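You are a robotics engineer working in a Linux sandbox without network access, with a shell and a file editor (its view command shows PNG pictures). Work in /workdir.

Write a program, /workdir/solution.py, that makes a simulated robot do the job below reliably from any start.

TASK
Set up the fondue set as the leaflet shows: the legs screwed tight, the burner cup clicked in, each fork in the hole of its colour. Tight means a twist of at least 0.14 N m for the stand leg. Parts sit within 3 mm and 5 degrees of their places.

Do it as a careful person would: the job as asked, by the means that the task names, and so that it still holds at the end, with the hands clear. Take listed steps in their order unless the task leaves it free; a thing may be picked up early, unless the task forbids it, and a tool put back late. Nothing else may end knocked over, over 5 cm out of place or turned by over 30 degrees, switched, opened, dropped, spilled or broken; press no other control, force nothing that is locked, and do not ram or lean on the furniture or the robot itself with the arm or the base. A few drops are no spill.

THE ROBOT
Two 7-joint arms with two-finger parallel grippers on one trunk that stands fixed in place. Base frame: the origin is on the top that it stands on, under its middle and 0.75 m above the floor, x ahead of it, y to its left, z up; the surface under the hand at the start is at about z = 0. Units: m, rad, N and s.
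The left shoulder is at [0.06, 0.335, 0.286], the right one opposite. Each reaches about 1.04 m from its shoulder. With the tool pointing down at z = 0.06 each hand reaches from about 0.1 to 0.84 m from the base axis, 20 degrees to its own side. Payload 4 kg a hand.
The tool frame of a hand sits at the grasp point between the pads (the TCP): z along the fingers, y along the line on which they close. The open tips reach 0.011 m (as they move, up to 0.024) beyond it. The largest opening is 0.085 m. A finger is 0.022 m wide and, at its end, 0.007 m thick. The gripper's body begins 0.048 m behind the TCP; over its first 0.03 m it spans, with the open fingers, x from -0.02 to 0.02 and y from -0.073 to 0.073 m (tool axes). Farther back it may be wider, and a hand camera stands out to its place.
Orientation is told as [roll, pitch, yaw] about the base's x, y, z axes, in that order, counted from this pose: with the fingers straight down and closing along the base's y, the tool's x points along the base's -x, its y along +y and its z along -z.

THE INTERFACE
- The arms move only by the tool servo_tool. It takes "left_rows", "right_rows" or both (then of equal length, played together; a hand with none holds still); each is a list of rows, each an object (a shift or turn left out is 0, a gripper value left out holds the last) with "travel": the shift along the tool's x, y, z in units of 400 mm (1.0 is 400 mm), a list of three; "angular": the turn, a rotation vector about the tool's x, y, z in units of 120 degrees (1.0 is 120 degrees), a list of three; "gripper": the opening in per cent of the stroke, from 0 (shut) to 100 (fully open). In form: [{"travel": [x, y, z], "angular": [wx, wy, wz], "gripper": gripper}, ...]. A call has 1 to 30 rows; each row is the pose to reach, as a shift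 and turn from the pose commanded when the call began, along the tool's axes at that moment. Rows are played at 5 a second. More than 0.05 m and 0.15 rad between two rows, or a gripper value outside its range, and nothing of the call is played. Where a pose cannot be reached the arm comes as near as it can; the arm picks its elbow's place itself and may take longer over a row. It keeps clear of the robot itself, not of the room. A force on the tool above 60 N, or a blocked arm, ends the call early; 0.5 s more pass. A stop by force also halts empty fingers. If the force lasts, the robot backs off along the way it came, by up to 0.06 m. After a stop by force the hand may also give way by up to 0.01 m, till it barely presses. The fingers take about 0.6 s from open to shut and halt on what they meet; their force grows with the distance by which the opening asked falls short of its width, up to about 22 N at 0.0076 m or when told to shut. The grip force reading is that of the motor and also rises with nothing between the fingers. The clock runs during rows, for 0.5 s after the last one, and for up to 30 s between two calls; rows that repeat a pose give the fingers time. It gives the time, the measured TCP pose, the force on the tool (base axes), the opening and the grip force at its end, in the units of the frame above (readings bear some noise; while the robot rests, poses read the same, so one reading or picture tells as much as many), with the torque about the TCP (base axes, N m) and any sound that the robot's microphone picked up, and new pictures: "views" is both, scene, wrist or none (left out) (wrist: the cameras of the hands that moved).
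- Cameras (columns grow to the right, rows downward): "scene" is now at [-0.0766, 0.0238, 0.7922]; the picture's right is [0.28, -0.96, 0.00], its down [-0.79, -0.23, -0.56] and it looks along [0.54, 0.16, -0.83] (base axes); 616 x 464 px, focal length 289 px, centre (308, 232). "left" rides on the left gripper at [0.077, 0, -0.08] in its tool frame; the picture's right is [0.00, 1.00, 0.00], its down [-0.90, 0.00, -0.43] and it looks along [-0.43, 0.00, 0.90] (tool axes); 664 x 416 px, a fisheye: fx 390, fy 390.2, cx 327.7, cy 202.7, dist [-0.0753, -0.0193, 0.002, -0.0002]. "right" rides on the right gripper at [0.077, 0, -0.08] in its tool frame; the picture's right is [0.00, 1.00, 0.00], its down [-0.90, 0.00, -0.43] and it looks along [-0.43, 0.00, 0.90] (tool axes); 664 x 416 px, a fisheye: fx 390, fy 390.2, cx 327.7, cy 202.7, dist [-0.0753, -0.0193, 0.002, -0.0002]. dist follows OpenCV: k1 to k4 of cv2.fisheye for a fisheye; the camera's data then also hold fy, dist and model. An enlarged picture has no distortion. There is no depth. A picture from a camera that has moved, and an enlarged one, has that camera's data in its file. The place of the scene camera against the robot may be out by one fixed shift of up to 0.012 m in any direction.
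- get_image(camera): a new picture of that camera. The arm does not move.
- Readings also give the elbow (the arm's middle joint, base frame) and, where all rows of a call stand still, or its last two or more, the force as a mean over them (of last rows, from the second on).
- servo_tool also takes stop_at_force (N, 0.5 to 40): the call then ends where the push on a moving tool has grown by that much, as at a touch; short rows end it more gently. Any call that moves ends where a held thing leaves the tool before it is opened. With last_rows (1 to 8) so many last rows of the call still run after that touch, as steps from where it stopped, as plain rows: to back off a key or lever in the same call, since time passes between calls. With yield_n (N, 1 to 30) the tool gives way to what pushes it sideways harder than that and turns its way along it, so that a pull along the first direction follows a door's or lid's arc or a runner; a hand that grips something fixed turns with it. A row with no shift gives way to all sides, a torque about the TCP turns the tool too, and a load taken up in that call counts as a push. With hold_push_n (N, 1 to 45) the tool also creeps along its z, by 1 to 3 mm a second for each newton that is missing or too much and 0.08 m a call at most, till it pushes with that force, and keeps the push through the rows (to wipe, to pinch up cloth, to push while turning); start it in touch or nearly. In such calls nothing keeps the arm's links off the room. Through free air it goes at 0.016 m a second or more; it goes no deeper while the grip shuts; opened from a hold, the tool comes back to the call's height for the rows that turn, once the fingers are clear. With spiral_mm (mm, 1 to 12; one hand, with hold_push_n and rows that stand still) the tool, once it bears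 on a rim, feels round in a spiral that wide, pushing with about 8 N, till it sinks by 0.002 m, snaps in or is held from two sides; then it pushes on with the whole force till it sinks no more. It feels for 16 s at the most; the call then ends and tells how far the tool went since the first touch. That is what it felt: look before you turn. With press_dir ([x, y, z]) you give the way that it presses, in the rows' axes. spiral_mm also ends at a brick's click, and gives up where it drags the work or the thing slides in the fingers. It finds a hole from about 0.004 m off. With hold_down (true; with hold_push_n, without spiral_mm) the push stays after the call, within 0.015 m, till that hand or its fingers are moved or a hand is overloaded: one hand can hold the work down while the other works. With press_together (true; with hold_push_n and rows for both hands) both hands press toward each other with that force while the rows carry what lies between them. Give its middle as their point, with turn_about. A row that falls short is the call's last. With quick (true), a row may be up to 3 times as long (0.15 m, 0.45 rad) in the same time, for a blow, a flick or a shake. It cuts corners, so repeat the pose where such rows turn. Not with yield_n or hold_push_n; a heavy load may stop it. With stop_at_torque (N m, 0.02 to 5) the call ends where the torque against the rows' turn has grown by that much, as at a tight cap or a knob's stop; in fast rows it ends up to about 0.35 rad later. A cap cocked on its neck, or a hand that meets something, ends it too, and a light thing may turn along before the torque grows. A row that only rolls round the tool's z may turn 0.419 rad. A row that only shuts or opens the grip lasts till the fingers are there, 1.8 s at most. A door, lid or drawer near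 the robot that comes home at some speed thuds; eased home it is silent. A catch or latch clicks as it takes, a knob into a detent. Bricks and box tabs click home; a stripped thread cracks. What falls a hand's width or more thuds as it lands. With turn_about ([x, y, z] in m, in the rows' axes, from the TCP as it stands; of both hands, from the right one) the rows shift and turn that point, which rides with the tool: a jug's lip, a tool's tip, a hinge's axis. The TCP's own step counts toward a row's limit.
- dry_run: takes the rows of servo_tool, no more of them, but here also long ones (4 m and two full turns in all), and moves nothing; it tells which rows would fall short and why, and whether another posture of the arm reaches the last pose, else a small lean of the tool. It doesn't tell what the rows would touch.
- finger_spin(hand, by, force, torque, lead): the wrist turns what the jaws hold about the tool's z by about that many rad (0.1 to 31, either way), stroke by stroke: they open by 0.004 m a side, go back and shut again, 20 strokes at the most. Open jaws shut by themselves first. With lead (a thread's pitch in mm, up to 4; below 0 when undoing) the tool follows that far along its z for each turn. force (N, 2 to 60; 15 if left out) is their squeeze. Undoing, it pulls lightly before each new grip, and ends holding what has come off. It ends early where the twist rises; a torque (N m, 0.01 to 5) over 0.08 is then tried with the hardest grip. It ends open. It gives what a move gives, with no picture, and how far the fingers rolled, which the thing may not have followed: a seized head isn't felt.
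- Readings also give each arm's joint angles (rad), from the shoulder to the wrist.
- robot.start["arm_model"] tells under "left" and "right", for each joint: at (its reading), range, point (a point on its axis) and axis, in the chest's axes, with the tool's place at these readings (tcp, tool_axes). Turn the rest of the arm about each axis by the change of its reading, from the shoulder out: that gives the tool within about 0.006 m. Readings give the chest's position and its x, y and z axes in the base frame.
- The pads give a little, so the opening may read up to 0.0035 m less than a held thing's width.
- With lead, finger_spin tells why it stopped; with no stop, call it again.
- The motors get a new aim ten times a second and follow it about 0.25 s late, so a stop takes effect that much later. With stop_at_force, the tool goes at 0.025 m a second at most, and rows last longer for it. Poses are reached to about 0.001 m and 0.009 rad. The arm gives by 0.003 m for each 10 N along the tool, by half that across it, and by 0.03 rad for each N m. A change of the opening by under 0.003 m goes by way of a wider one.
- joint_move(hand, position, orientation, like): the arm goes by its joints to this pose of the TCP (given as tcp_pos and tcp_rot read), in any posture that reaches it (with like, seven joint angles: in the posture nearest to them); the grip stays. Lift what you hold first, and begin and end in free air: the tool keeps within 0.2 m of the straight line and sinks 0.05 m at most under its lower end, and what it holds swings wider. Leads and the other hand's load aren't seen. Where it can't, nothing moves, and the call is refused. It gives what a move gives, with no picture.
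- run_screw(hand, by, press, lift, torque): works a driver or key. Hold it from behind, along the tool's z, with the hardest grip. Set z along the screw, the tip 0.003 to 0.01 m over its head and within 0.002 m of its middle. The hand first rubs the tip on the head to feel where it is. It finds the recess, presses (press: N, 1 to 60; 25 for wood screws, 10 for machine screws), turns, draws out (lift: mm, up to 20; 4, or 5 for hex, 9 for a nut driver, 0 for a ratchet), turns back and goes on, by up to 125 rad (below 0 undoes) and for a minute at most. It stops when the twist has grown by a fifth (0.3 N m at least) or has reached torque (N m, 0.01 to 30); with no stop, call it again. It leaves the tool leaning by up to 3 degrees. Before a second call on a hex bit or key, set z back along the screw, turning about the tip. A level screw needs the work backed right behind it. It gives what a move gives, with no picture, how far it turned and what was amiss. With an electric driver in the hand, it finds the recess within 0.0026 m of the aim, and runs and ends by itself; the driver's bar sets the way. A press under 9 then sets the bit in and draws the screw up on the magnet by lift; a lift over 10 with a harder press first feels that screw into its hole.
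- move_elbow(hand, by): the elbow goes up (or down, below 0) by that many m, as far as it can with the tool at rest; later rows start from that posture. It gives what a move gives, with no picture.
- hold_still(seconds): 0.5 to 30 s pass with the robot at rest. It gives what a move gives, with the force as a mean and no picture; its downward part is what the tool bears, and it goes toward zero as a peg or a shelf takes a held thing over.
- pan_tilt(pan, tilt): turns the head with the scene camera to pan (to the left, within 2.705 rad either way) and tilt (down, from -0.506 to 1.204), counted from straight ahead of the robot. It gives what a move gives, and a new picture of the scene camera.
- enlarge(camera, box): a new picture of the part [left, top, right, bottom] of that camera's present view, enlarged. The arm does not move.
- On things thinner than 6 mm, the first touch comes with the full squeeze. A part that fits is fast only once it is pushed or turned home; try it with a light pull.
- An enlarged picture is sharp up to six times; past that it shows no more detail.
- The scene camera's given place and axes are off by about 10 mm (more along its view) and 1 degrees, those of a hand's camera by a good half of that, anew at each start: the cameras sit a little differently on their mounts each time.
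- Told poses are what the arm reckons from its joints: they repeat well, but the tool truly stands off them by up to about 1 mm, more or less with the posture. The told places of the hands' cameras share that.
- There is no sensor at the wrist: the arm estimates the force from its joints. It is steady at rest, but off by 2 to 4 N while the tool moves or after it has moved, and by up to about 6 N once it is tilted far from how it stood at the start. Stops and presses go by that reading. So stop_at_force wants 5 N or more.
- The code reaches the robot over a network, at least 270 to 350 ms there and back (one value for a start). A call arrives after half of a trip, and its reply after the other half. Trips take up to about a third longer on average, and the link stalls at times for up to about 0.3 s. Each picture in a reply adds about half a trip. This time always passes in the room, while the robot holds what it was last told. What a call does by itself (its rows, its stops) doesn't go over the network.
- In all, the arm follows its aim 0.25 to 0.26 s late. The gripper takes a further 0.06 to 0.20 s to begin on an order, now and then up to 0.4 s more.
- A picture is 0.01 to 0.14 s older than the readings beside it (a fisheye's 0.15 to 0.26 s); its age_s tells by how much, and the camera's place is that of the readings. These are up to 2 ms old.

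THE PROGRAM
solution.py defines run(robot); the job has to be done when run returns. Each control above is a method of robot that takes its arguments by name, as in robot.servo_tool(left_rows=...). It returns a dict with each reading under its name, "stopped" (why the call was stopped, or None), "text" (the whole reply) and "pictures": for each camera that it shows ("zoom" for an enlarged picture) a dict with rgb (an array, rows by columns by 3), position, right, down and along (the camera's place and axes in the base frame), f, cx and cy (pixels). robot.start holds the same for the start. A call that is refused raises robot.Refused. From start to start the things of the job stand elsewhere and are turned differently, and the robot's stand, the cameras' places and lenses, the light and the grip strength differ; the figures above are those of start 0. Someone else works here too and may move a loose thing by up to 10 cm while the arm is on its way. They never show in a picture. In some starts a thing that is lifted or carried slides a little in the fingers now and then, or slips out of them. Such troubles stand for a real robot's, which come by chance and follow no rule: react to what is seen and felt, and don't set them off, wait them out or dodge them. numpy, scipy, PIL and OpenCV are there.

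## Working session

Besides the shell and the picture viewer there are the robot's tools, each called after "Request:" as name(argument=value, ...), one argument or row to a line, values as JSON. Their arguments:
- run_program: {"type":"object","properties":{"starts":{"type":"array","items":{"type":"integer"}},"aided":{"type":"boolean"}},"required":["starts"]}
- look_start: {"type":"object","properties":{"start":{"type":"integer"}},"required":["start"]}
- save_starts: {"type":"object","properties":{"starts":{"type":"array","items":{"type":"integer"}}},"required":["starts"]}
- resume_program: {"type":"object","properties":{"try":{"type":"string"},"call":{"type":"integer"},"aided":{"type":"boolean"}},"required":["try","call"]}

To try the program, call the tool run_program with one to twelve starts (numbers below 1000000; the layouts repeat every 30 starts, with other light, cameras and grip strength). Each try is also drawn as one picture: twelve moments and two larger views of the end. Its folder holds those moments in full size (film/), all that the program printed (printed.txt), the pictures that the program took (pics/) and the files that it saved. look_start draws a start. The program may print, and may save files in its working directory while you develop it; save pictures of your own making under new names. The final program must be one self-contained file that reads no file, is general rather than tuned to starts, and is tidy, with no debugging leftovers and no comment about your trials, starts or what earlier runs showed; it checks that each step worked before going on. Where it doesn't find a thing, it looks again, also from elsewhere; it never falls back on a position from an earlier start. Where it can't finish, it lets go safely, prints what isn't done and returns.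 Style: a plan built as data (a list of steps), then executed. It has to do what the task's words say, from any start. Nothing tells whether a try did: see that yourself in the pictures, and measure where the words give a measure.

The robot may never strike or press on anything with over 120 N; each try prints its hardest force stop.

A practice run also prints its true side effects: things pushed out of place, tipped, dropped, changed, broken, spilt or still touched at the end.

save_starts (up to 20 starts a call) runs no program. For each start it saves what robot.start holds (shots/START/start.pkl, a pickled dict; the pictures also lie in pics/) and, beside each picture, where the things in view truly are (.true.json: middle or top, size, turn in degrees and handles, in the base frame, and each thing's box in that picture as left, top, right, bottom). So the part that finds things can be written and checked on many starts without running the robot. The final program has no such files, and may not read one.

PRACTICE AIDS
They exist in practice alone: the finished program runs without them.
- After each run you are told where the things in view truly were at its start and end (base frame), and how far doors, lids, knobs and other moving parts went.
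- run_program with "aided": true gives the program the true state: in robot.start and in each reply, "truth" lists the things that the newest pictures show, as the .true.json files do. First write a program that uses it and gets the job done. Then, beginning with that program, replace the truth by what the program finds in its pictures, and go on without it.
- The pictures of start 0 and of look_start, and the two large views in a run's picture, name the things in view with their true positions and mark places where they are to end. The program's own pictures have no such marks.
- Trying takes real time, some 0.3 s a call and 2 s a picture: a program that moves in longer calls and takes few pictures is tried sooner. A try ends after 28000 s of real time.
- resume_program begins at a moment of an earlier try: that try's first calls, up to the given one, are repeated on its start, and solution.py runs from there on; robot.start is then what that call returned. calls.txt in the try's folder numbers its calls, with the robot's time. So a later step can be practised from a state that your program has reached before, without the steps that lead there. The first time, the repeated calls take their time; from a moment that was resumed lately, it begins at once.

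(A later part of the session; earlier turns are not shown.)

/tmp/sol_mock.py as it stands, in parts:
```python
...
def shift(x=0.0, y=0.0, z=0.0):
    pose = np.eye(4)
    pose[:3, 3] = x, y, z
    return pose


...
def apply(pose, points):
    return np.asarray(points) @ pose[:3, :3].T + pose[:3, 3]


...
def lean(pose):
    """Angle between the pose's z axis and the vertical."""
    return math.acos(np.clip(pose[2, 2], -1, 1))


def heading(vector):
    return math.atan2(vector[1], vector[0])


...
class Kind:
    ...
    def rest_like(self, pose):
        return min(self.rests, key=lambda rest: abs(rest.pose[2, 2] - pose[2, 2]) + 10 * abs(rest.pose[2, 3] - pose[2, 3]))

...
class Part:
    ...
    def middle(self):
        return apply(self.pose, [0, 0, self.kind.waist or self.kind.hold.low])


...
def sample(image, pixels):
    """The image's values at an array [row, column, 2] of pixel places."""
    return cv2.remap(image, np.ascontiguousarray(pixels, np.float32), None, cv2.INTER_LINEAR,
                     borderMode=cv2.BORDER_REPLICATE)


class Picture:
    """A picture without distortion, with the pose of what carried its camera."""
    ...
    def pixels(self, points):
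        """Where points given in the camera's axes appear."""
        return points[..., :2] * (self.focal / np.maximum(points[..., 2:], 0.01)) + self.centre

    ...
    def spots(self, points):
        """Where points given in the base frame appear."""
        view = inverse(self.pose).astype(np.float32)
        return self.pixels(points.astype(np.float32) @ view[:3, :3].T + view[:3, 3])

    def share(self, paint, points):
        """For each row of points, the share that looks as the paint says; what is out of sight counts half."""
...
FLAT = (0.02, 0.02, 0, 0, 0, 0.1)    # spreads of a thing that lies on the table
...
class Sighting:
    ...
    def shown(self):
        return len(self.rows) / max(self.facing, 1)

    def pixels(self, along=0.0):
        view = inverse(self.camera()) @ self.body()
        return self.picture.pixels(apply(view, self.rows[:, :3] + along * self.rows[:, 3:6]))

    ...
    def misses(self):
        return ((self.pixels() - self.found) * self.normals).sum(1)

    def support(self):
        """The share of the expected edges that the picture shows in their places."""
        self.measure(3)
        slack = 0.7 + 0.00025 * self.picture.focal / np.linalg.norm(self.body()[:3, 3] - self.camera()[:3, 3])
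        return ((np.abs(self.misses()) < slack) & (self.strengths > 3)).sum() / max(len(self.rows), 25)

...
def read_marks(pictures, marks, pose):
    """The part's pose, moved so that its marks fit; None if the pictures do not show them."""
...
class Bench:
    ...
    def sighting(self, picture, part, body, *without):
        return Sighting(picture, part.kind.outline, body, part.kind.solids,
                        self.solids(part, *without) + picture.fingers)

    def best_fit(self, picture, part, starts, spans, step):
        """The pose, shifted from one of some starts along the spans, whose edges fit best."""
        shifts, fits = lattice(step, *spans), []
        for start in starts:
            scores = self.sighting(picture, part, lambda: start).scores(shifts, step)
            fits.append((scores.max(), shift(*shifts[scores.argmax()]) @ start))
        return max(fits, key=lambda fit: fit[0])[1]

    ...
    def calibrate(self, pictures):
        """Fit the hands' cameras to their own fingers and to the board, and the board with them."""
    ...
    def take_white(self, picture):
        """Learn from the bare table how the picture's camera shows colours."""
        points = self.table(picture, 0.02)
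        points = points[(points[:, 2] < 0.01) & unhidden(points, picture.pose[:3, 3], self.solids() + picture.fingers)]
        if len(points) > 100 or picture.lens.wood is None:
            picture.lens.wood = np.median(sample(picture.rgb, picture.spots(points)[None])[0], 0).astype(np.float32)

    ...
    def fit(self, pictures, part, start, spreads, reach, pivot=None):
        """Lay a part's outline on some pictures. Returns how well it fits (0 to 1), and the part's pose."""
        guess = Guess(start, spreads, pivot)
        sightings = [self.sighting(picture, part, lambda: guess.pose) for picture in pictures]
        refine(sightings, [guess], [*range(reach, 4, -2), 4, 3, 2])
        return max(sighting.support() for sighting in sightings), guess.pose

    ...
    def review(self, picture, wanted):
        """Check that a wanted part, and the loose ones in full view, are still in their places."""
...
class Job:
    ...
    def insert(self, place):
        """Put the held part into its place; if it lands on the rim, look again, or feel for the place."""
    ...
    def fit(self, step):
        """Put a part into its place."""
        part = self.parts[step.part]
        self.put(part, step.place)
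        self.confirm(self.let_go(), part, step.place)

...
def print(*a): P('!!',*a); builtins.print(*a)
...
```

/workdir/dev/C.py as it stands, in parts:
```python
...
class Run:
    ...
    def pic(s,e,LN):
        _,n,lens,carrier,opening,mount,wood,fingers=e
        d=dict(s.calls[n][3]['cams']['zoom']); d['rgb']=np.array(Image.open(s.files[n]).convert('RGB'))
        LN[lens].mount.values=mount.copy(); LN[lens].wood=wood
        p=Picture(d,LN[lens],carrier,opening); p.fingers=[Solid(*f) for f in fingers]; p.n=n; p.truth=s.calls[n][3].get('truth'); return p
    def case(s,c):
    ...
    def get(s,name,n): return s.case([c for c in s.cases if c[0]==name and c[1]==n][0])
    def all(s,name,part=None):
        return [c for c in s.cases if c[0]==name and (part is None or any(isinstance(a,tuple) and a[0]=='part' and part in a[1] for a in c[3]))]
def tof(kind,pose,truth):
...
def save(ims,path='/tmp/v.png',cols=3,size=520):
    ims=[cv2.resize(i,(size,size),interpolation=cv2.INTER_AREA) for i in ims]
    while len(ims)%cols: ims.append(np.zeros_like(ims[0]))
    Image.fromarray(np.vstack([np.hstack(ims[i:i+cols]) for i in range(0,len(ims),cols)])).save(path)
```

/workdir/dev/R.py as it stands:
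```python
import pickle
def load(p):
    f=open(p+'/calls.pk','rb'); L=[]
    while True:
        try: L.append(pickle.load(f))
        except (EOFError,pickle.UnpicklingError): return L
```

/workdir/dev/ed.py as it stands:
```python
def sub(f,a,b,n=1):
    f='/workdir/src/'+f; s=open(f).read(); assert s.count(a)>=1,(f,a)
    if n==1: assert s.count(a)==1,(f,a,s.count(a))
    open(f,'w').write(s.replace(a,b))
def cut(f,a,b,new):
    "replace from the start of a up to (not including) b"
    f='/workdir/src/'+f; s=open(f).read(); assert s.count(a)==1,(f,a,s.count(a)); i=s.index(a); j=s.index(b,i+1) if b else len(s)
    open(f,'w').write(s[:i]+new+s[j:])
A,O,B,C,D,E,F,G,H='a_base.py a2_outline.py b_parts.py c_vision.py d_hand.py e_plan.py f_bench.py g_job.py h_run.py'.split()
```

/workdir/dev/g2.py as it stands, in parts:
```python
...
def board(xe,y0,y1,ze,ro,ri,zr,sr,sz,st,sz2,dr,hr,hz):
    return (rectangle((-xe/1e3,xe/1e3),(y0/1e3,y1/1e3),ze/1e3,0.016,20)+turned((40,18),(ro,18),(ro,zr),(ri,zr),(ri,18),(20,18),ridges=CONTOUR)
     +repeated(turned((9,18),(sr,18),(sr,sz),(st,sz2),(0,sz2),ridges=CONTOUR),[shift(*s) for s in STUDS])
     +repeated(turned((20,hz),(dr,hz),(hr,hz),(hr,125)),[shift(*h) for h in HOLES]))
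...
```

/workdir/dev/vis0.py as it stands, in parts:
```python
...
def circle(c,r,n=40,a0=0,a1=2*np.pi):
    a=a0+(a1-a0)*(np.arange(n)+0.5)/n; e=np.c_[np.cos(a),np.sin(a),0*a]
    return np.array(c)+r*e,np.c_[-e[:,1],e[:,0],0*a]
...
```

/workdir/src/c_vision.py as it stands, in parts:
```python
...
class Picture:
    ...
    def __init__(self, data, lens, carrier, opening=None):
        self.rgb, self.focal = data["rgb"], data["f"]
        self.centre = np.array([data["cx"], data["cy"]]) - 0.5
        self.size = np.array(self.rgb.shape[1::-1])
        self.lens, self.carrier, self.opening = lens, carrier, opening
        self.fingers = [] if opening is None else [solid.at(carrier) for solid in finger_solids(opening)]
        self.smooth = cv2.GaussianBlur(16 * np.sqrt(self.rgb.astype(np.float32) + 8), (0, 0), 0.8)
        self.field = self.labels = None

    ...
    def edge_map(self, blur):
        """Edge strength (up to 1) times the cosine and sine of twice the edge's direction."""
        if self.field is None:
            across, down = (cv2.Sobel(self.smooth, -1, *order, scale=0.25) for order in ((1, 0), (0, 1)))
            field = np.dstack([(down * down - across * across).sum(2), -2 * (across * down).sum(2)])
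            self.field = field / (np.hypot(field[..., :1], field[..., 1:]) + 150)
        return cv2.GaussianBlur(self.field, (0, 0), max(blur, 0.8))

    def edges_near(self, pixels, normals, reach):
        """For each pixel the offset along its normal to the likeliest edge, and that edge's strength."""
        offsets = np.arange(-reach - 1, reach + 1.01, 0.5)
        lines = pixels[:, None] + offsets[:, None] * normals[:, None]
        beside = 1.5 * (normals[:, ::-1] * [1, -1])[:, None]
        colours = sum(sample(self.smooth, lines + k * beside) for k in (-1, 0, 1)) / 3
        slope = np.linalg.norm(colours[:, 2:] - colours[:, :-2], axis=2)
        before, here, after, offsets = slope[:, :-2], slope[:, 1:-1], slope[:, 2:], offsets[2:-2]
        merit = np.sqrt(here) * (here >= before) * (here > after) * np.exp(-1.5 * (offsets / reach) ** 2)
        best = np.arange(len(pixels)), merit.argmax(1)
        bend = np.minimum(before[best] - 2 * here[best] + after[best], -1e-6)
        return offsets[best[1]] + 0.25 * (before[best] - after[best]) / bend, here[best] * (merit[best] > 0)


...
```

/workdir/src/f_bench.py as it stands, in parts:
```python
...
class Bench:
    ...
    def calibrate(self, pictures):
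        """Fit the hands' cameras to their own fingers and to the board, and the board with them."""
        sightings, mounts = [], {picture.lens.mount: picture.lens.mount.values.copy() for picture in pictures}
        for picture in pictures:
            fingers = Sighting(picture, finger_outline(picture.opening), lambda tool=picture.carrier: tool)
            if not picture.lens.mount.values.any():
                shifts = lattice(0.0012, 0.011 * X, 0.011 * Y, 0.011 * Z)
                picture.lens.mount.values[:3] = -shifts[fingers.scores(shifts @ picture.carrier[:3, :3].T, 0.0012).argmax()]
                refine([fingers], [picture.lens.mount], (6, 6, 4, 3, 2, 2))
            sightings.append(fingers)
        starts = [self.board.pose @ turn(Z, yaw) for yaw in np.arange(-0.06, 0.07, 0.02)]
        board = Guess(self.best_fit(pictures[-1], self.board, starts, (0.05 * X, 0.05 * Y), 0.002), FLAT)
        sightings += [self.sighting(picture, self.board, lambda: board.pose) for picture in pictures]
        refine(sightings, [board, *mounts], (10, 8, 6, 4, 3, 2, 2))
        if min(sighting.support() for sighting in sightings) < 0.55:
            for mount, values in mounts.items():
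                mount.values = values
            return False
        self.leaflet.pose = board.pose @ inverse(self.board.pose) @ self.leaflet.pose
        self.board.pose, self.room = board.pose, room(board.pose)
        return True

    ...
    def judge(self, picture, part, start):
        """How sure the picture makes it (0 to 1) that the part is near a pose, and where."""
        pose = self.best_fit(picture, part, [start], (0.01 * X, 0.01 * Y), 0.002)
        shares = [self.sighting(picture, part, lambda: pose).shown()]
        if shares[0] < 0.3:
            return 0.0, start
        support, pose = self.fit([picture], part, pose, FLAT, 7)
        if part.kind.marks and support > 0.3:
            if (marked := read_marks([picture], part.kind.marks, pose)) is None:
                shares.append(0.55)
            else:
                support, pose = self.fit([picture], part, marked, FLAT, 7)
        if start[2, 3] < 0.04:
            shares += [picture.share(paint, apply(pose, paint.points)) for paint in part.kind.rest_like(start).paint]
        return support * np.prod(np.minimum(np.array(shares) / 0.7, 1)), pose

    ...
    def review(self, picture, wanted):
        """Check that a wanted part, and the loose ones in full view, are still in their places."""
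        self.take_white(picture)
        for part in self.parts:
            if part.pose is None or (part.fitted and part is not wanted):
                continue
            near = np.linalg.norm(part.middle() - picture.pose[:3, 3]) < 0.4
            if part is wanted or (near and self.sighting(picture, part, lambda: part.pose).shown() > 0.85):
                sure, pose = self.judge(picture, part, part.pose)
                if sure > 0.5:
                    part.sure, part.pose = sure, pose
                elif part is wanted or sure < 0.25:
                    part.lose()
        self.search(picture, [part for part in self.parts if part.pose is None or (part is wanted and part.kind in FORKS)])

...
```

```bash
cd /workdir/dev; awk '/== put the blue fork/,/== put the white/' ../runs/018_start0/out.txt | cut -c1-200; cat > t_rep3.py <<'EOF'
from C import *
def detail(b,pic,part,start):
    pose=b.best_fit(pic,part,[start],(0.01*X,0.01*Y),0.002); sh=b.sighting(pic,part,lambda:pose).shown()
    sup,pose=b.fit([pic],part,pose,FLAT,7); m=read_marks([pic],part.kind.marks,pose) if part.kind.marks else None
    return f'shown {sh:.2f} sup {sup:.2f} marks {m is not None} '+str(np.round([pic.share(p,apply(pose,p.points)) for p in part.kind.rest_like(start).paint],2))
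for rn,n in (('018_start5',393),('018_start8',469)):
    r=Run(rn); b,a,t=r.get('review',n); p=[q for q in b.parts if q.name=='white fork'][0]; print(rn,tof(p.kind,p.pose,t)[1],p.sure); b.review(*a); print(tof(p.kind,p.pose,t)[1],p.sure)
r=Run('018_start10'); ims=[]
for n in (172,409,441,506):
    b,a,t=r.get('review',n); b.review(*a); print(n,a[1].name,detail(b,a[0],a[1],a[1].pose)); ims.append(a[0].rgb)
save(ims,cols=2,size=664)
EOF
python3 t_rep3.py
```

```text
== put the blue fork into its hole #501 t 1327.8 cpu 44
   choose_carry #501 right cost 4.7 tilt 0.38 at [ 321.0 -153.2   22.0] cpu 3.4 
   review #506 0.96 err [ 0.6  0.3 -0.0] lean 90.0/90  0.96/96 0.99/102 0.96/97
   pinpoint #508 True [-0.0 -0.9  0.5  0.0  0.2  0.0] err [ 1.2  0.5 -1.0] lean 90.0/90 0.95/97
   in_hand #520 [-0.5  2.2 -0.7  0.8  0.1 -0.1] err [ 1.0 -0.9  1.3] lean 0.6/0 0.84/91 0.94/94
   track_board #520 [ 0.6 -0.6  0.2  0.0 -0.0 -0.1] 0.76/164
   in_hand #525 [ 0.0  1.0  0.0  0.3 -0.0  0.0] err [-0.0  0.1  1.4] lean 0.2/1 0.89/91 0.91/94
   track_board #525 [-1.3  1.0  0.6  0.0  0.0  0.1] 0.80/193
   in_hand #530 [-0.1  0.6  0.0  0.2  0.1  0.0] err [ 0.6 -0.7  1.2] lean 0.1/2 0.90/91 0.91/94
   track_board #530 [ 0.8 -0.6  0.5  0.0 -0.1  0.1] 0.77/195
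 # 534 servo_tool 1380.3 stopped in row 4 (right hand): force
   lower #534 short 101.7 F [0.9 0.4 0.6] 
   in_hand #539 [ 0.1  1.1  0.0  0.4 -0.0  0.0] err [ 1.7 -1.5  1.0] lean 0.3/2 0.90/91 0.89/94
   track_board #539 [ 0.4 -0.4  0.2  0.0 -0.1 -0.1] 0.79/193
 # 543 servo_tool 1389.9 stopped in row 4 (right hand): force
   lower #543 short 102.2 F [1.3 1.8 2.9] 
 # 544 servo_tool 1402.6 the right tool went since the first touch: [0.0021, -0.0034, -0.0798]
   in_hand #550 [-0.5  0.9  0.1  0.3  0.2  0.0] err [ 1.0 -1.8  0.8] lean 0.4/2 0.95/88 0.92/93
   track_board #550 [-0.2  0.4  0.2  0.0 -0.1  0.0] 0.80/188
 # 554 servo_tool 1416.5 stopped in row 4 (right hand): force
   lower #554 short 102.2 F [-0.5  0.4  1.6] 
 # 555 servo_tool 1432.5 the right tool went since the first touch: [0.001, -0.0053, -0.0801]
   in_hand #561 [ 0.0 -1.9  0.2 -0.8 -0.0  0.0] err [ 1.0 -0.8  1.7] lean 0.6/2 0.93/90 0.93/95
   track_board #561 [ 0.2  0.2  0.3  0.0 -0.1 -0.1] 0.82/190
 # 565 servo_tool 1446.3 stopped in row 4 (right hand): force
   lower #565 short 101.8 F [-0.3  0.7  0.7] 
 # 566 servo_tool 1458.8 the right tool went since the first touch: [0.0011, -0.004, -0.0799]
!! put the blue fork into its hole: the blue fork does not go into its place
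 # 574 servo_tool 1491.0 stopped in row 17 (right hand): force
   lower #574 short 10.2 F [ 0.0 -1.2  1.6] 
   choose_carry #576 right cost 1.6 tilt 0.38 at [394.8 541.7   6.5] cpu 0.4 
   review #579 0.50 err [ 1.0 -1.7  0.5] lean 90.0/90  0.58/96
   pinpoint #581 True [-1.7 -1.3  0.0  0.1  0.7 -0.0] err [ 0.5 -1.4 -0.9] lean 90.1/90 0.67/99
   in_hand #593 [-0.9  2.8 -0.2  0.8  0.7  0.7] err [ 0.1 -0.4  0.7] lean 1.0/1 0.92/90 0.84/90
   track_board #593 [-1.3 -0.3  0.3  0.0 -0.0  0.0] 0.77/183
   in_hand #598 [ 0.2  1.0  0.0  0.3 -0.1  0.0] err [ 0.5 -0.3  1.3] lean 0.5/1 0.90/90 0.90/90
   track_board #598 [ 0.7  0.1  0.6  0.0 -0.1 -0.1] 0.83/211
 # 602 servo_tool 1539.2 stopped in row 30 (right hand): force
   lower #602 short -0.2 F [0.9 0.2 1.7] 
   track_board #606 [-0.0 -1.2  0.4 -0.0 -0.0  0.2] 0.87/181
   sits #606 True [-0.6  0.2 -0.1 -1.2 -0.5  0.0] err [-0.6  1.6  0.8] lean 1.3/0 0.83/90 0.90/90
== put the white fork into its hole #606 t 1543.0 cpu 50
018_start5 [ 0.89 -0.98 -0.  ] 0.8640776699029126
[10.89 -2.19 -0.  ] 0.7052631578947368
018_start8 [-0.46 -0.65 -0.  ] 0.7920792079207921
[10.55  1.69 -0.  ] 0.6458333333333334
172 burner cup shown 1.00 sup 0.55 marks False [1. 1.]
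409 red fork shown 0.98 sup 0.60 marks True [1.  1.  0.6 1.  1. ]
441 yellow fork shown 0.98 sup 0.60 marks True [1.  1.  0.6 1.  1. ]
506 blue fork shown 0.98 sup 0.52 marks True [1.  1.  0.8 1.  1. ]
```

View /tmp/v.png

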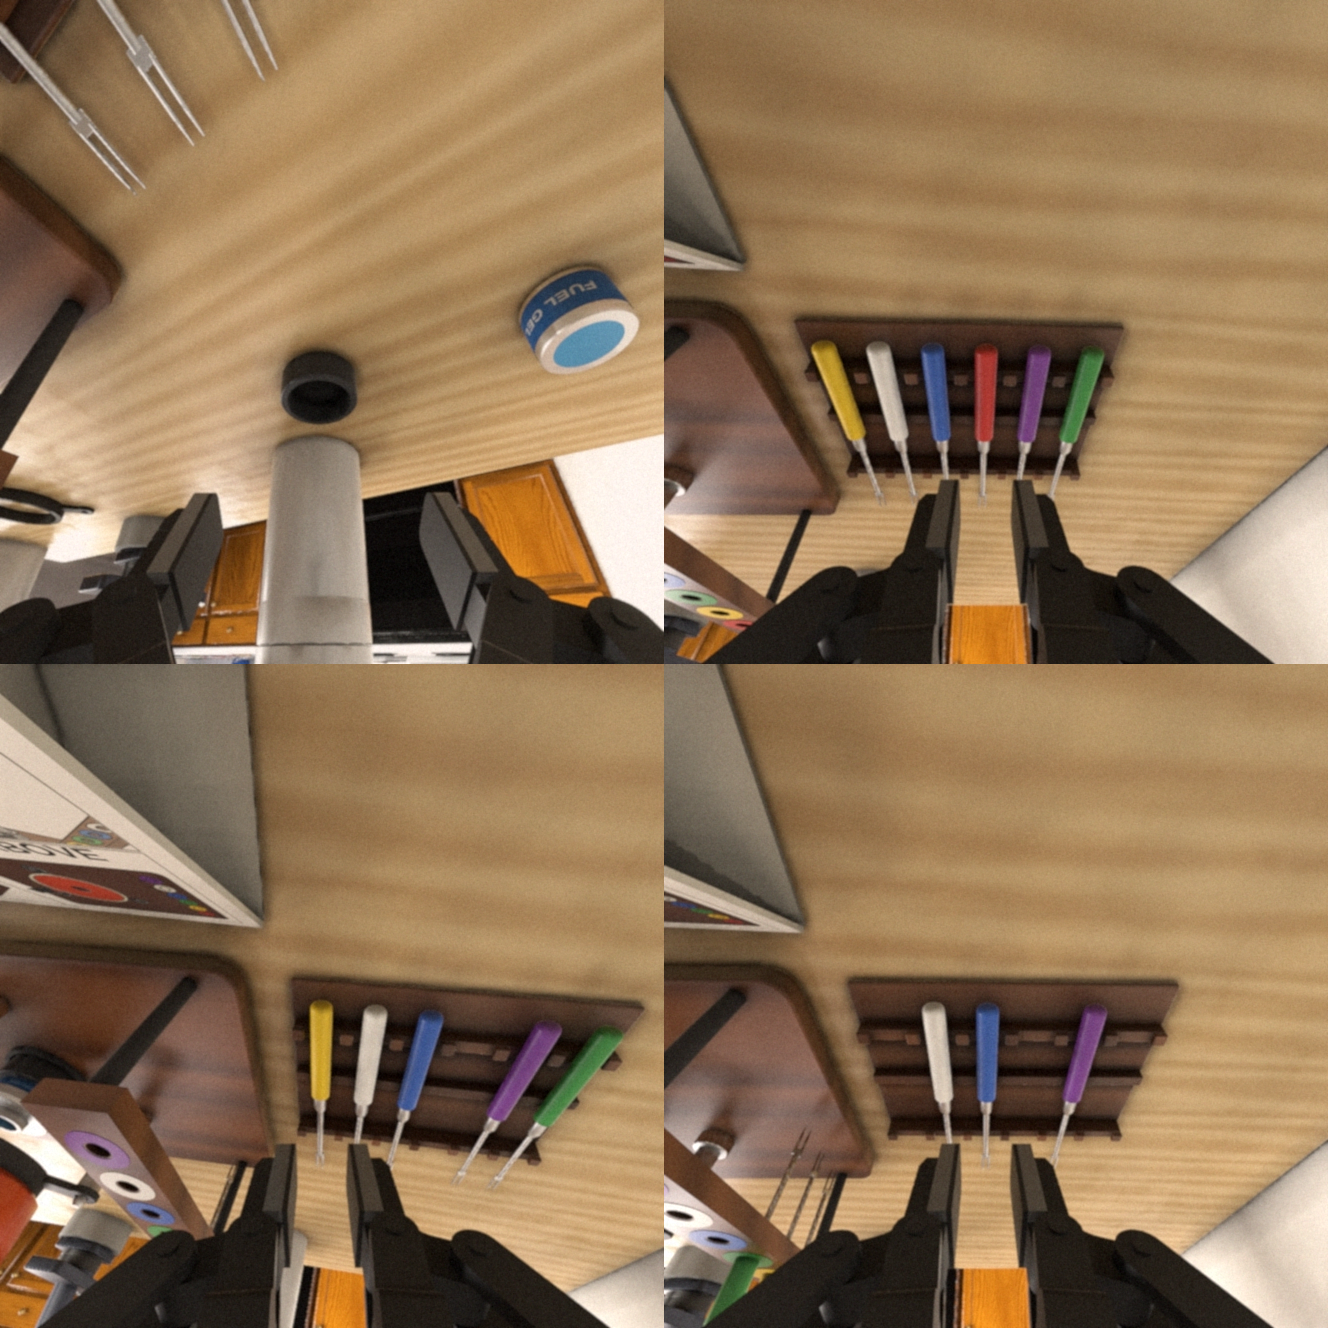

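```bash
cd /workdir/dev; cat > t_rep3.py <<'EOF'
from C import *
ims=[]
for rn,n,nm in (('018_start5',393,'white fork'),('018_start8',469,'white fork'),('018_start0',579,'blue fork')):
    r=Run(rn); b,a,t=r.get('review',n); part=[q for q in b.parts if q.name==nm][0]; pic=a[0]; b.take_white(pic)
    start=part.pose; print(rn,'start',tof(part.kind,start,t)[1], start[:3,2])
    pose=b.best_fit(pic,part,[start],(0.01*X,0.01*Y),0.002); print(' best',tof(part.kind,pose,t)[1])
    sup,pose=b.fit([pic],part,pose,FLAT,7); print(' fit',sup,tof(part.kind,pose,t)[1])
    mk=part.kind.marks; poses=pose@np.array(mk.moves)
    for paint in mk.paint: print('  ',np.round(pic.share(paint,paint.points@poses[:,:3,:3].transpose(0,2,1)+poses[:,None,:3,3])*10).astype(int))
    m=read_marks([pic],mk,pose); print(' marks',tof(part.kind,m,t)[1])
    if m is not None: sup,pose=b.fit([pic],part,m,FLAT,7); print(' fit',sup,tof(part.kind,pose,t)[1])
    print(np.round([pic.share(p,apply(pose,p.points)) for p in part.kind.rest_like(start).paint],2))
    c=pic.spots(apply(start,[[0,0,.11]]))[0].astype(int); im=np.pad(pic.rgb,((110,110),(110,110),(0,0)))[c[1]:c[1]+220,c[0]:c[0]+220]; ims.append(cv2.resize(im,(520,520),interpolation=cv2.INTER_CUBIC))
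save(ims)
r=Run('018_start10')
for n in (172,409,441,506):
    b,a,t=r.get('review',n); b.review(*a); s=b.sighting(a[0],a[1],lambda:a[1].pose); s.support(); print(n,a[0].focal,np.round(np.percentile(np.abs(s.misses()),[20,40,60,80,90]),2),np.round(np.percentile(s.strengths,[10,30,50]),1))
EOF
python3 t_rep3.py
```

```text
018_start5 start [ 0.89 -0.98 -0.  ] [ 0.98 -0.2   0.  ]
 best [ 4.89 -0.98 -0.  ]
 fit 0.8172043010752689 [ 0.78 -0.02 -0.  ]
   [10 10 10 10 10 10 10 10 10 10 10 10 10 10 10 10 10 10  8  8  9  8  8  9  8  8  9  9  9 10  9  8  8]
   [ 0  0  0  0  0  0  3  3  2  5  5  2  5  5  2  2  2  0  2  3  3  5  7  7  8 10 10 10 10 10 10 10 10]
 marks [12.54 -2.39 -0.  ]
 fit 0.7052631578947368 [10.89 -2.19 -0.  ]
[1.   0.88 0.9  0.88 1.  ]
018_start8 start [-0.46 -0.65 -0.  ] [0.98 0.21 0.  ]
 best [-0.46 -0.65 -0.  ]
 fit 0.8865979381443299 [-0.64 -0.53 -0.  ]
   [10 10 10 10 10 10 10 10 10 10 10 10 10 10 10 10 10 10 10 10 10 10 10 10 10 10 10 10 10  9  8  8  8]
   [ 0  0  0  0  0  0  0  0  0  0  0  0  0  0  0  0  0  2  3  3  5  7  7  8 10 10 10 10 10 10 10 10 10]
 marks [ 9.15  1.48 -0.  ]
 fit 0.6458333333333334 [10.55  1.69 -0.  ]
[1.   1.   1.   1.   0.88]
018_start0 start [ 3.54 -2.93  0.5 ] [-0.5  -0.87  0.  ]
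 best [ 1.54 -0.93  0.5 ]
 fit 0.59375 [ 0.93 -1.75  0.5 ]
   [ 5  5  5  5  5  5  5  5  7  7  7  8  8  8 10 10 10 10 10  8  8  8  7  7  7  5  5  5  5  5  5  5  5]
   [ 0  0  0  0  0  0  0  3  3  3  7  7  7 10 10 10 10 10 10 10 10 10 10 10 10 10 10 10 10 10 10 10 10]
 marks [ 0.93 -1.75  0.5 ]
 fit 0.5729166666666666 [ 0.95 -1.77  0.5 ]
[1.  1.  0.6 1.  1. ]
172 332.3 [0.17 0.57 1.33 1.63 1.94] [10.7 19.2 24. ]
409 332.3 [0.17 0.44 0.94 1.35 1.68] [ 9.9 20.7 30.1]
441 332.3 [0.15 0.62 0.86 1.55 1.73] [15.2 26.3 49.2]
506 332.3 [0.22 0.8  1.09 1.44 1.8 ] [11.  20.3 33.9]
```

View /tmp/v.png

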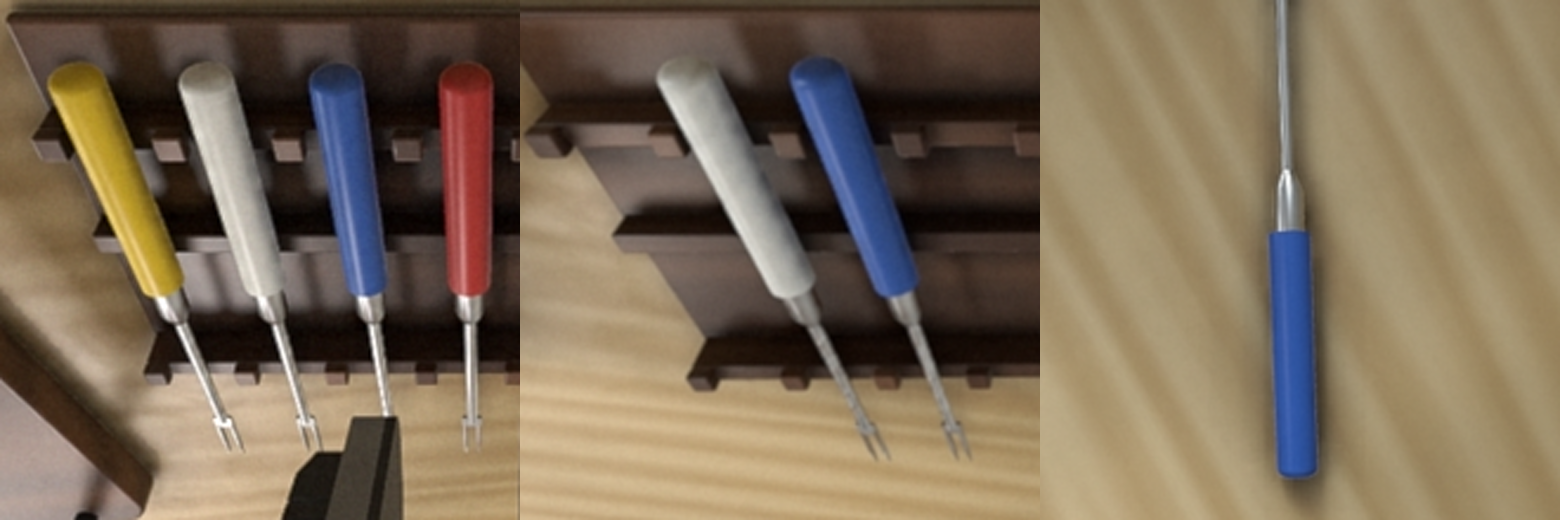

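```bash
cd /workdir/dev; cat > t_rep4.py <<'EOF'
from C import *
ims=[]
def crop(b,pic,part,pose,half=70):
    s=b.sighting(pic,part,lambda:pose); sup=s.support(); px=s.pixels(); c=((px.max(0)+px.min(0))/2).astype(int); k=520/(2*half)
    im=np.pad(pic.rgb,((half,half),(half,half),(0,0)))[c[1]:c[1]+2*half,c[0]:c[0]+2*half]; im=cv2.resize(im,(520,520),interpolation=cv2.INTER_CUBIC)
    for p,f in zip(px,s.found):
        q=((p-c+half+.5)*k).astype(int); g=((f-c+half+.5)*k).astype(int); cv2.circle(im,tuple(map(int,q)),1,(0,255,0),-1); cv2.circle(im,tuple(map(int,g)),1,(255,0,255),-1)
    print(sup); return im
if __name__=='__main__':
  r=Run('018_start10')
  for n,h in ((172,50),(506,90),(441,90)):
    b,a,t=r.get('review',n); b.review(*a); ims.append(crop(b,a[0],a[1],a[1].pose,h)); print(a[0].lens.name,a[0].lens.mount.values*1e3,a[0].focal,a[0].centre,a[0].lens.data['f'])
  save(ims)
EOF
python3 t_rep4.py; grep -h "calibrate" ../runs/018_start10/out.txt; cat /tmp/mockb.txt | grep -v "set up" | tail -5
```

```text
0.5517241379310345
right [-3.64 -1.3  -1.18 -6.91 -8.3  -5.81] 332.3 [322. 446.] 390.0
0.5263157894736842
right [-3.64 -1.3  -1.18 -6.91 -8.3  -5.81] 332.3 [322. 446.] 390.0
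0.6105263157894737
right [-3.64 -1.3  -1.18 -6.91 -8.3  -5.81] 332.3 [322. 446.] 390.0
   calibrate #4 True [ 394.9 -159.2    1.9] 0.99/124 0.83/380
   calibrate #6 True [ 395.7 -159.0    0.1] 0.99/124 0.97/124 0.83/382 0.82/381
   calibrate #18 True [ 395.7 -159.0   -1.1] 0.94/124 0.83/382 0.82/380 0.74/400
   calibrate #20 True [ 395.2 -159.7   -6.0] 0.86/381 0.61/379 0.80/400 0.60/344
   t 1661 calls 374 cpu 31
   t 1675 calls 386 cpu 31
   t 1656 calls 380 cpu 25
   t 1643 calls 376 cpu 28
   t 1672 calls 382 cpu 33
```

View /tmp/v.png

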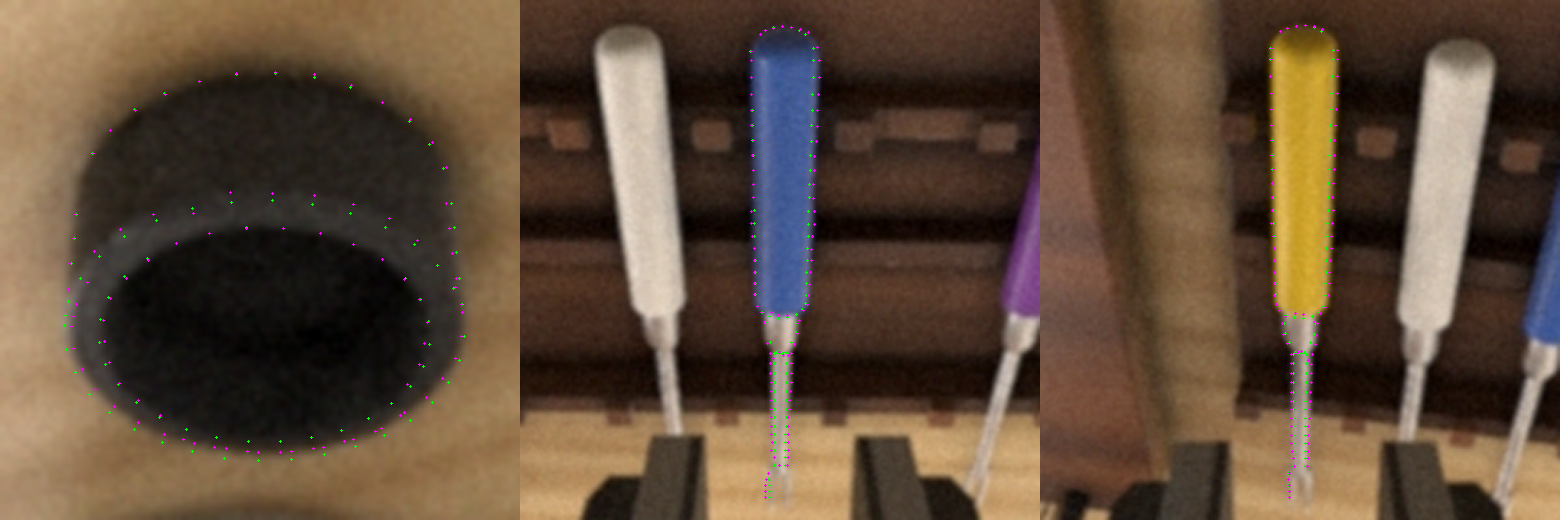

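```bash
cd /workdir/dev; grep -h "calibrate" ../runs/018_start*/out.txt | awk 'NR%4==0' | cut -c1-120; head -30 ../runs/018_start10/out.txt | cut -c1-200
```

```text
   calibrate #19 True [395.1 140.3  -0.6] 0.86/397 0.88/397 0.83/355 0.73/399
   calibrate #19 True [395.0 140.1  -0.3] 0.79/421 0.84/398 0.81/343 0.81/341
   calibrate #20 True [ 395.2 -159.7   -6.0] 0.86/381 0.61/379 0.80/400 0.60/344
   calibrate #20 True [394.7 -10.0   0.6] 0.72/418 0.84/399 0.88/398 0.87/354
   calibrate #20 True [394.9 -60.2  -1.8] 0.72/397 0.66/402 0.77/306 0.86/403
   calibrate #20 True [395.2 -60.0   1.9] 0.83/421 0.85/399 0.84/400 0.80/349
   calibrate #20 True [394.7 -10.0   1.5] 0.73/386 0.83/400 0.84/401 0.77/311
   calibrate #20 True [395.0 -59.6   0.3] 0.77/399 0.82/402 0.89/400 0.80/349
   calibrate #20 True [395.1 -10.1  -2.1] 0.78/394 0.79/400 0.83/402 0.81/306
   calibrate #20 True [395.4 -59.7  -1.0] 0.81/390 0.90/398 0.82/395 0.84/300
   calibrate #19 True [394.8 139.8  -1.0] 0.88/395 0.89/395 0.78/396 0.74/348
   calibrate #20 True [394.9  40.0  -1.6] 0.80/394 0.88/400 0.79/344 0.88/397
== find the board and the parts #0 t 0.0 cpu 0
   calibrate #4 True [ 394.9 -159.2    1.9] 0.99/124 0.83/380
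   calibrate #6 True [ 395.7 -159.0    0.1] 0.99/124 0.97/124 0.83/382 0.82/381
   search #7 found ['first leg', 'second leg', 'pot', 'blue fork', 'white fork'] 0.81/102 0.40/55 0.89/101 0.35/34
   search #7 found ['third leg', 'burner cup'] 0.38/29 0.33/49 0.41/37 0.33/58
   search #9 found ['pot ring', 'crock'] 0.25/57 0.33/57 0.25/71 0.29/73
   search #11 found [] 0.33/85 0.35/89 0.34/29 0.31/64
   search #13 found [] 0.37/27 0.42/65 0.45/53 0.29/70
   calibrate #18 True [ 395.7 -159.0   -1.1] 0.94/124 0.83/382 0.82/380 0.74/400
   calibrate #20 True [ 395.2 -159.7   -6.0] 0.86/381 0.61/379 0.80/400 0.60/344
   search #21 found ['yellow fork'] 0.18/62 0.27/66 0.70/98 0.51/98
   search #21 found ['damper'] 0.63/70 0.42/65 0.45/29 0.57/30
   search #23 found ['fuel tin', 'lid', 'red fork', 'green fork', 'purple fork'] 0.66/101 0.56/101 0.57/95 0.53/97
== screw the first leg on #27 t 63.4 cpu 9
   choose_carry #27 left cost 1.1 tilt 0.00 at [ 225.6 -233.1    0.0] cpu 2.8 
   review #33 0.83 err [ 1.5  0.1 -0.5] lean 0.0/0  0.87/113 0.43/65 0.82/110 0.73/85
   pinpoint #35 True [ 0.0  0.1  0.0  0.0  0.0 -0.0] err [ 1.5  0.3 -0.5] lean 0.0/0 0.82/110
   in_hand #46 [ 0.1  0.6 -0.0  0.1 -0.1 -0.0] err [1.2 0.4 0.1] lean 0.2/0 0.92/83 0.88/86
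   track_board #46 [ 1.1  0.5 -0.2 -0.1 -0.0 -0.5] 0.89/247
   in_hand #51 [ 0.0 -0.0  0.0 -0.0 -0.0 -0.0] err [1.1 1.3 0.3] lean 0.2/0 0.88/81 0.85/84
   track_board #51 [-0.4  0.7 -0.3  0.0 -0.0  0.1] 0.98/101
 # 53 servo_tool 108.7 stopped in row 11 (left hand): force
   lower #53 short 0.7 F [-2.1 -1.2  1.5] 
   track_board #57 [ 0.5 -0.4  0.2  0.0 -0.0 -0.1] 0.88/156
   sits #57 True [-0.0  0.2  1.0 -0.0 -0.2 -0.1] err [1.7 0.4 0.8] lean 0.3/0 0.86/112 0.88/112
   track_board #60 [-0.2  0.0  0.3 -0.0 -0.0  0.2] 0.94/160
   pinpoint #62 True [-0.2  0.3  0.0  0.0  0.0 -0.0] err [ 1.6  0.8 -0.5] lean 0.0/0 0.89/110
 # 68 finger_spin 187.4 fingers rolled: 15.533 | strokes: 6
 # 69 finger_spin 254.2 fingers rolled: 10.437 | strokes: 6 | stopped: it turns too hard, or the strokes slip, at about 0.19 N m
   track_board #72 [-0.3  0.5  0.2 -0.0 -0.0  0.2] 0.46/159
```

```bash
cd /workdir/dev; cat > t_gam.py <<'EOF'
from C import *
import sys
GAM=[None]
_init=Picture.__init__
def edges_near(self, pixels, normals, reach):
    offsets = np.arange(-reach - 1, reach + 1.01, 0.5)
    lines = pixels[:, None] + offsets[:, None] * normals[:, None]
    beside = 1.5 * (normals[:, ::-1] * [1, -1])[:, None]
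    colours = sum(sample(self.smooth, lines + k * beside) for k in (-1, 0, 1)) / 3
    slope = np.linalg.norm(colours[:, 2:] - colours[:, :-2], axis=2)
    before, here, after, offs = slope[:, :-2], slope[:, 1:-1], slope[:, 2:], offsets[2:-2]
    merit = np.sqrt(here) * (here >= before) * (here > after) * np.exp(-1.5 * (offs / reach) ** 2)
    best = np.arange(len(pixels)), merit.argmax(1)
    bend = np.minimum(before[best] - 2 * here[best] + after[best], -1e-6)
    off, st = offs[best[1]] + 0.25 * (before[best] - after[best]) / bend, here[best] * (merit[best] > 0)
    return off, st
def init(self,*a,**k):
    _init(self,*a,**k)
    g=GAM[0]
    if g:
        x=(self.rgb.astype(np.float32)+8)
        self.smooth=cv2.GaussianBlur((0.75*128/g)*(x/128)**g,(0,0),0.8)
Picture.__init__=init
for rn in ['018_start%s'%s for s in sys.argv[1:]]:
    r=Run(rn)
    for g in (0.5,1.0,1.5,2.2):
        GAM[0]=g
        b,a,t=r.case(r.all('calibrate')[-1]); pics=a[0]
        ok=b.calibrate(pics); M={p.lens.name:p.lens.mount.values.copy() for p in pics}
        sup=[b.sighting(p,b.board,lambda:b.board.pose).support() for p in pics]
        out=f'{rn} g{g} cal {np.round(sup,2)} yaw {heading(b.board.pose[:,0])*1e3:.1f}'
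        for name in ('review','pinpoint','in_hand'):
            S=[];E=[]
            for c in r.all(name)[::2]:
                b,a,t=r.case(c); ps=a[0] if isinstance(a[0],list) else [a[0]]; part=a[1]
                for p in ps: p.lens.mount.values=M[p.lens.name].copy()
                if part.pose is None and name!='in_hand': continue
                if name=='review': s,pose=b.fit(ps,part,b.best_fit(ps[0],part,[part.pose],(.01*X,.01*Y),.002),FLAT,7)
                elif name=='pinpoint': s,pose=b.fit(ps,part,part.pose,(0.002, 0.002, 0.002, 0.01, 0.01, 0.02) if lean(part.pose) > 1 else (0.002, 0.002, 0, 0, 0, 0.02),10,shift(*part.middle()))
                else: s,pose=b.fit(ps,part,ps[0].carrier@a[2],(0.002, 0.0005, 0.002, 0.02, 0.03, 0.02), 10, ps[0].carrier@shift(z=.012))
                S.append(s); E.append(np.linalg.norm(tof(part.kind,pose,t)[1][:2]))
            out+=f' | {name} sup {np.min(S):.2f}/{np.mean(S):.2f} err {np.nanmedian(E):.2f}'
        print(out,flush=True)
EOF
timeout 570 python3 t_gam.py 10 12 0 1 5 8
```

```text
018_start10 g0.5 cal [0.85 0.61 0.8  0.6 ] yaw -6.0 | review sup 0.56/0.77 err 0.78 | pinpoint sup 0.45/0.81 err 1.20 | in_hand sup 0.69/0.84 err 0.90
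018_start10 g1.0 cal [0.85 0.64 0.83 0.6 ] yaw -6.1 | review sup 0.71/0.82 err 0.82 | pinpoint sup 0.51/0.81 err 0.88 | in_hand sup 0.73/0.85 err 0.90
018_start10 g1.5 cal [0.86 0.63 0.84 0.67] yaw -6.4 | review sup 0.75/0.85 err 0.79 | pinpoint sup 0.57/0.81 err 0.98 | in_hand sup 0.69/0.84 err 0.92
018_start10 g2.2 cal [0.83 0.59 0.83 0.69] yaw -6.2 | review sup 0.74/0.84 err 0.75 | pinpoint sup 0.43/0.79 err 0.82 | in_hand sup 0.66/0.81 err 0.84
018_start12 g0.5 cal [0.72 0.66 0.78 0.86] yaw -1.7 | review sup 0.85/0.92 err 0.86 | pinpoint sup 0.61/0.89 err 0.81 | in_hand sup 0.62/0.84 err 1.02
018_start12 g1.0 cal [0.81 0.73 0.78 0.9 ] yaw -0.8 | review sup 0.86/0.92 err 0.85 | pinpoint sup 0.60/0.88 err 0.79 | in_hand sup 0.62/0.83 err 0.98
018_start12 g1.5 cal [0.86 0.79 0.75 0.85] yaw -0.9 | review sup 0.84/0.91 err 0.82 | pinpoint sup 0.52/0.86 err 0.80 | in_hand sup 0.56/0.80 err 0.91
018_start12 g2.2 cal [0.8  0.78 0.7  0.84] yaw -0.6 | review sup 0.72/0.87 err 0.73 | pinpoint sup 0.45/0.83 err 0.81 | in_hand sup 0.43/0.75 err 0.90
018_start0 g0.5 cal [0.86 0.88 0.83 0.73] yaw -0.6 | review sup 0.57/0.87 err 0.54 | pinpoint sup 0.59/0.81 err 0.72 | in_hand sup 0.68/0.88 err 0.60
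018_start0 g1.0 cal [0.9  0.92 0.85 0.77] yaw -0.7 | review sup 0.58/0.88 err 0.56 | pinpoint sup 0.55/0.80 err 0.72 | in_hand sup 0.58/0.86 err 0.59
018_start0 g1.5 cal [0.91 0.96 0.84 0.84] yaw 0.2 | review sup 0.57/0.85 err 0.60 | pinpoint sup 0.50/0.78 err 0.89 | in_hand sup 0.58/0.84 err 0.76
018_start0 g2.2 cal [0.85 0.88 0.79 0.86] yaw 0.4 | review sup 0.53/0.81 err 0.75 | pinpoint sup 0.39/0.78 err 0.61 | in_hand sup 0.54/0.77 err 0.59
018_start1 g0.5 cal [0.79 0.84 0.81 0.82] yaw -0.3 | review sup 0.82/0.90 err 0.31 | pinpoint sup 0.58/0.81 err 0.58 | in_hand sup 0.74/0.86 err 0.76
018_start1 g1.0 cal [0.86 0.88 0.83 0.82] yaw -0.3 | review sup 0.82/0.91 err 0.41 | pinpoint sup 0.61/0.82 err 0.53 | in_hand sup 0.70/0.85 err 0.73
018_start1 g1.5 cal [0.87 0.89 0.85 0.85] yaw -0.2 | review sup 0.84/0.90 err 0.41 | pinpoint sup 0.56/0.80 err 0.46 | in_hand sup 0.65/0.84 err 0.70
018_start1 g2.2 cal [0.83 0.85 0.85 0.83] yaw 0.0 | review sup 0.78/0.87 err 0.46 | pinpoint sup 0.58/0.79 err 0.42 | in_hand sup 0.61/0.80 err 0.80
018_start5 g0.5 cal [0.78 0.79 0.84 0.81] yaw -2.1 | review sup 0.83/0.91 err 0.54 | pinpoint sup 0.53/0.83 err 0.68 | in_hand sup 0.28/0.75 err 0.91
018_start5 g1.0 cal [0.84 0.82 0.87 0.81] yaw -2.2 | review sup 0.83/0.92 err 0.56 | pinpoint sup 0.57/0.83 err 0.73 | in_hand sup 0.32/0.75 err 0.94
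018_start5 g1.5 cal [0.89 0.86 0.88 0.83] yaw -2.3 | review sup 0.79/0.91 err 0.63 | pinpoint sup 0.42/0.80 err 0.69 | in_hand sup 0.34/0.74 err 0.85
018_start5 g2.2 cal [0.85 0.8  0.82 0.78] yaw -2.2 | review sup 0.73/0.86 err 0.77 | pinpoint sup 0.37/0.78 err 0.76 | in_hand sup 0.35/0.69 err 0.85
018_start8 g0.5 cal [0.88 0.88 0.77 0.75] yaw -1.0 | review sup 0.09/0.74 err 0.63 | pinpoint sup 0.03/0.77 err 0.58 | in_hand sup 0.61/0.82 err 0.85
018_start8 g1.0 cal [0.91 0.91 0.85 0.78] yaw -1.3 | review sup 0.11/0.80 err 0.74 | pinpoint sup 0.03/0.77 err 0.62 | in_hand sup 0.56/0.82 err 0.88
018_start8 g1.5 cal [0.92 0.94 0.88 0.8 ] yaw -1.8 | review sup 0.07/0.79 err 0.75 | pinpoint sup 0.03/0.77 err 0.71 | in_hand sup 0.49/0.80 err 0.89
018_start8 g2.2 cal [0.89 0.89 0.86 0.8 ] yaw -2.6 | review sup 0.07/0.77 err 0.52 | pinpoint sup 0.03/0.75 err 0.74 | in_hand sup 0.47/0.77 err 0.96
```

```bash
cd /workdir/dev; cat > /tmp/e3.py <<'EOF'
from ed import *
sub(C,'''        self.smooth = cv2.GaussianBlur(16 * np.sqrt(self.rgb.astype(np.float32) + 8), (0, 0), 0.8)
''','''        self.smooth = cv2.GaussianBlur(self.rgb.astype(np.float32) + 8, (0, 0), 0.8)
''')
sub(C,'''cv2.Sobel(self.smooth, -1, *order, scale=0.25) for''','''cv2.Sobel(np.sqrt(self.smooth), -1, *order, scale=4) for''')
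sub(C,'''        merit = np.sqrt(here) * (here >= before) * (here > after) * np.exp(-1.5 * (offsets / reach) ** 2)
''','''        strength = 8 * here / np.sqrt(colours[:, 2:-2].mean(2)) * (here >= before) * (here > after)
        merit = np.sqrt(strength) * np.exp(-1.5 * (offsets / reach) ** 2)
''')
sub(C,'''/ bend, here[best] * (merit[best] > 0)''','''/ bend, strength[best]''')
sub(F,'for sighting in sightings) < 0.55:','for sighting in sightings) < 0.48:')
sub(F,'''            if (marked := read_marks([picture], part.kind.marks, pose)) is None:
                shares.append(0.55)
            else:
                support, pose = self.fit([picture], part, marked, FLAT, 7)
''','''            if (marked := read_marks([picture], part.kind.marks, pose)) is None:
                shares.append(0.55)
            elif (other := self.fit([picture], part, marked, FLAT, 7))[0] > support - 0.05:
                support, pose = other
''')
sub(F,'''                if sure > 0.5:
''','''                if sure > 0.4:
''')
EOF
python3 - <<'EOF'
import sys; sys.path.insert(0,'/workdir/dev'); exec(open('/tmp/e3.py').read())
EOF
sed -i 's/for g in (0.5,1.0,1.5,2.2):/for g in (0,):/' t_gam.py; timeout 570 python3 t_gam.py 10 12 0 1 5 8 2 7 9 11 25; cat /tmp/mockb.txt | grep -v "   t " | tail -20
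```

```text
018_start10 g0 cal [0.86 0.63 0.84 0.66] yaw -6.0 | review sup 0.66/0.81 err 0.79 | pinpoint sup 0.47/0.81 err 1.15 | in_hand sup 0.67/0.84 err 0.86
018_start12 g0 cal [0.81 0.73 0.78 0.9 ] yaw -0.8 | review sup 0.86/0.92 err 0.85 | pinpoint sup 0.61/0.88 err 0.79 | in_hand sup 0.63/0.83 err 1.01
018_start0 g0 cal [0.9  0.92 0.86 0.78] yaw -0.7 | review sup 0.58/0.88 err 0.56 | pinpoint sup 0.57/0.80 err 0.72 | in_hand sup 0.58/0.87 err 0.59
018_start1 g0 cal [0.85 0.89 0.83 0.83] yaw -0.3 | review sup 0.83/0.91 err 0.41 | pinpoint sup 0.51/0.81 err 0.53 | in_hand sup 0.70/0.86 err 0.73
018_start5 g0 cal [0.84 0.83 0.87 0.82] yaw -2.1 | review sup 0.83/0.92 err 0.56 | pinpoint sup 0.51/0.82 err 0.66 | in_hand sup 0.31/0.76 err 0.95
018_start8 g0 cal [0.91 0.91 0.85 0.78] yaw -1.5 | review sup 0.06/0.79 err 0.74 | pinpoint sup 0.06/0.76 err 0.62 | in_hand sup 0.59/0.83 err 0.87
018_start2 g0 cal [0.86 0.87 0.88 0.88] yaw 2.1 | review sup 0.85/0.91 err 0.92 | pinpoint sup 0.62/0.87 err 0.82 | in_hand sup 0.68/0.84 err 0.82
018_start7 g0 cal [0.87 0.93 0.87 0.86] yaw -0.9 | review sup 0.11/0.80 err 0.66 | pinpoint sup 0.00/0.78 err 0.55 | in_hand sup 0.63/0.84 err 0.67
018_start9 g0 cal [0.89 0.92 0.86 0.9 ] yaw -1.3 | review sup 0.81/0.90 err 0.48 | pinpoint sup 0.47/0.84 err 0.58 | in_hand sup 0.59/0.82 err 0.81
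018_start11 g0 cal [0.78 0.86 0.9  0.88] yaw 0.0 | review sup 0.81/0.86 err 0.77 | pinpoint sup 0.58/0.83 err 0.68 | in_hand sup 0.47/0.83 err 0.84
018_start25 g0 cal [0.82 0.86 0.88 0.74] yaw 1.6 | review sup 0.81/0.89 err 0.62 | pinpoint sup 0.62/0.85 err 0.81 | in_hand sup 0.67/0.82 err 0.69
start 0 16: The fondue set is set up.
start 1 16: The fondue set is set up.
start 2 16: The fondue set is set up.
start 3 16: The fondue set is set up.
start 4 16: The fondue set is set up.
start 5 16: The fondue set is set up.
start 6 16: The fondue set is set up.
start 7 16: The fondue set is set up.
start 8 16: The fondue set is set up.
start 9 16: The fondue set is set up.
start 10 16: The fondue set is set up.
```

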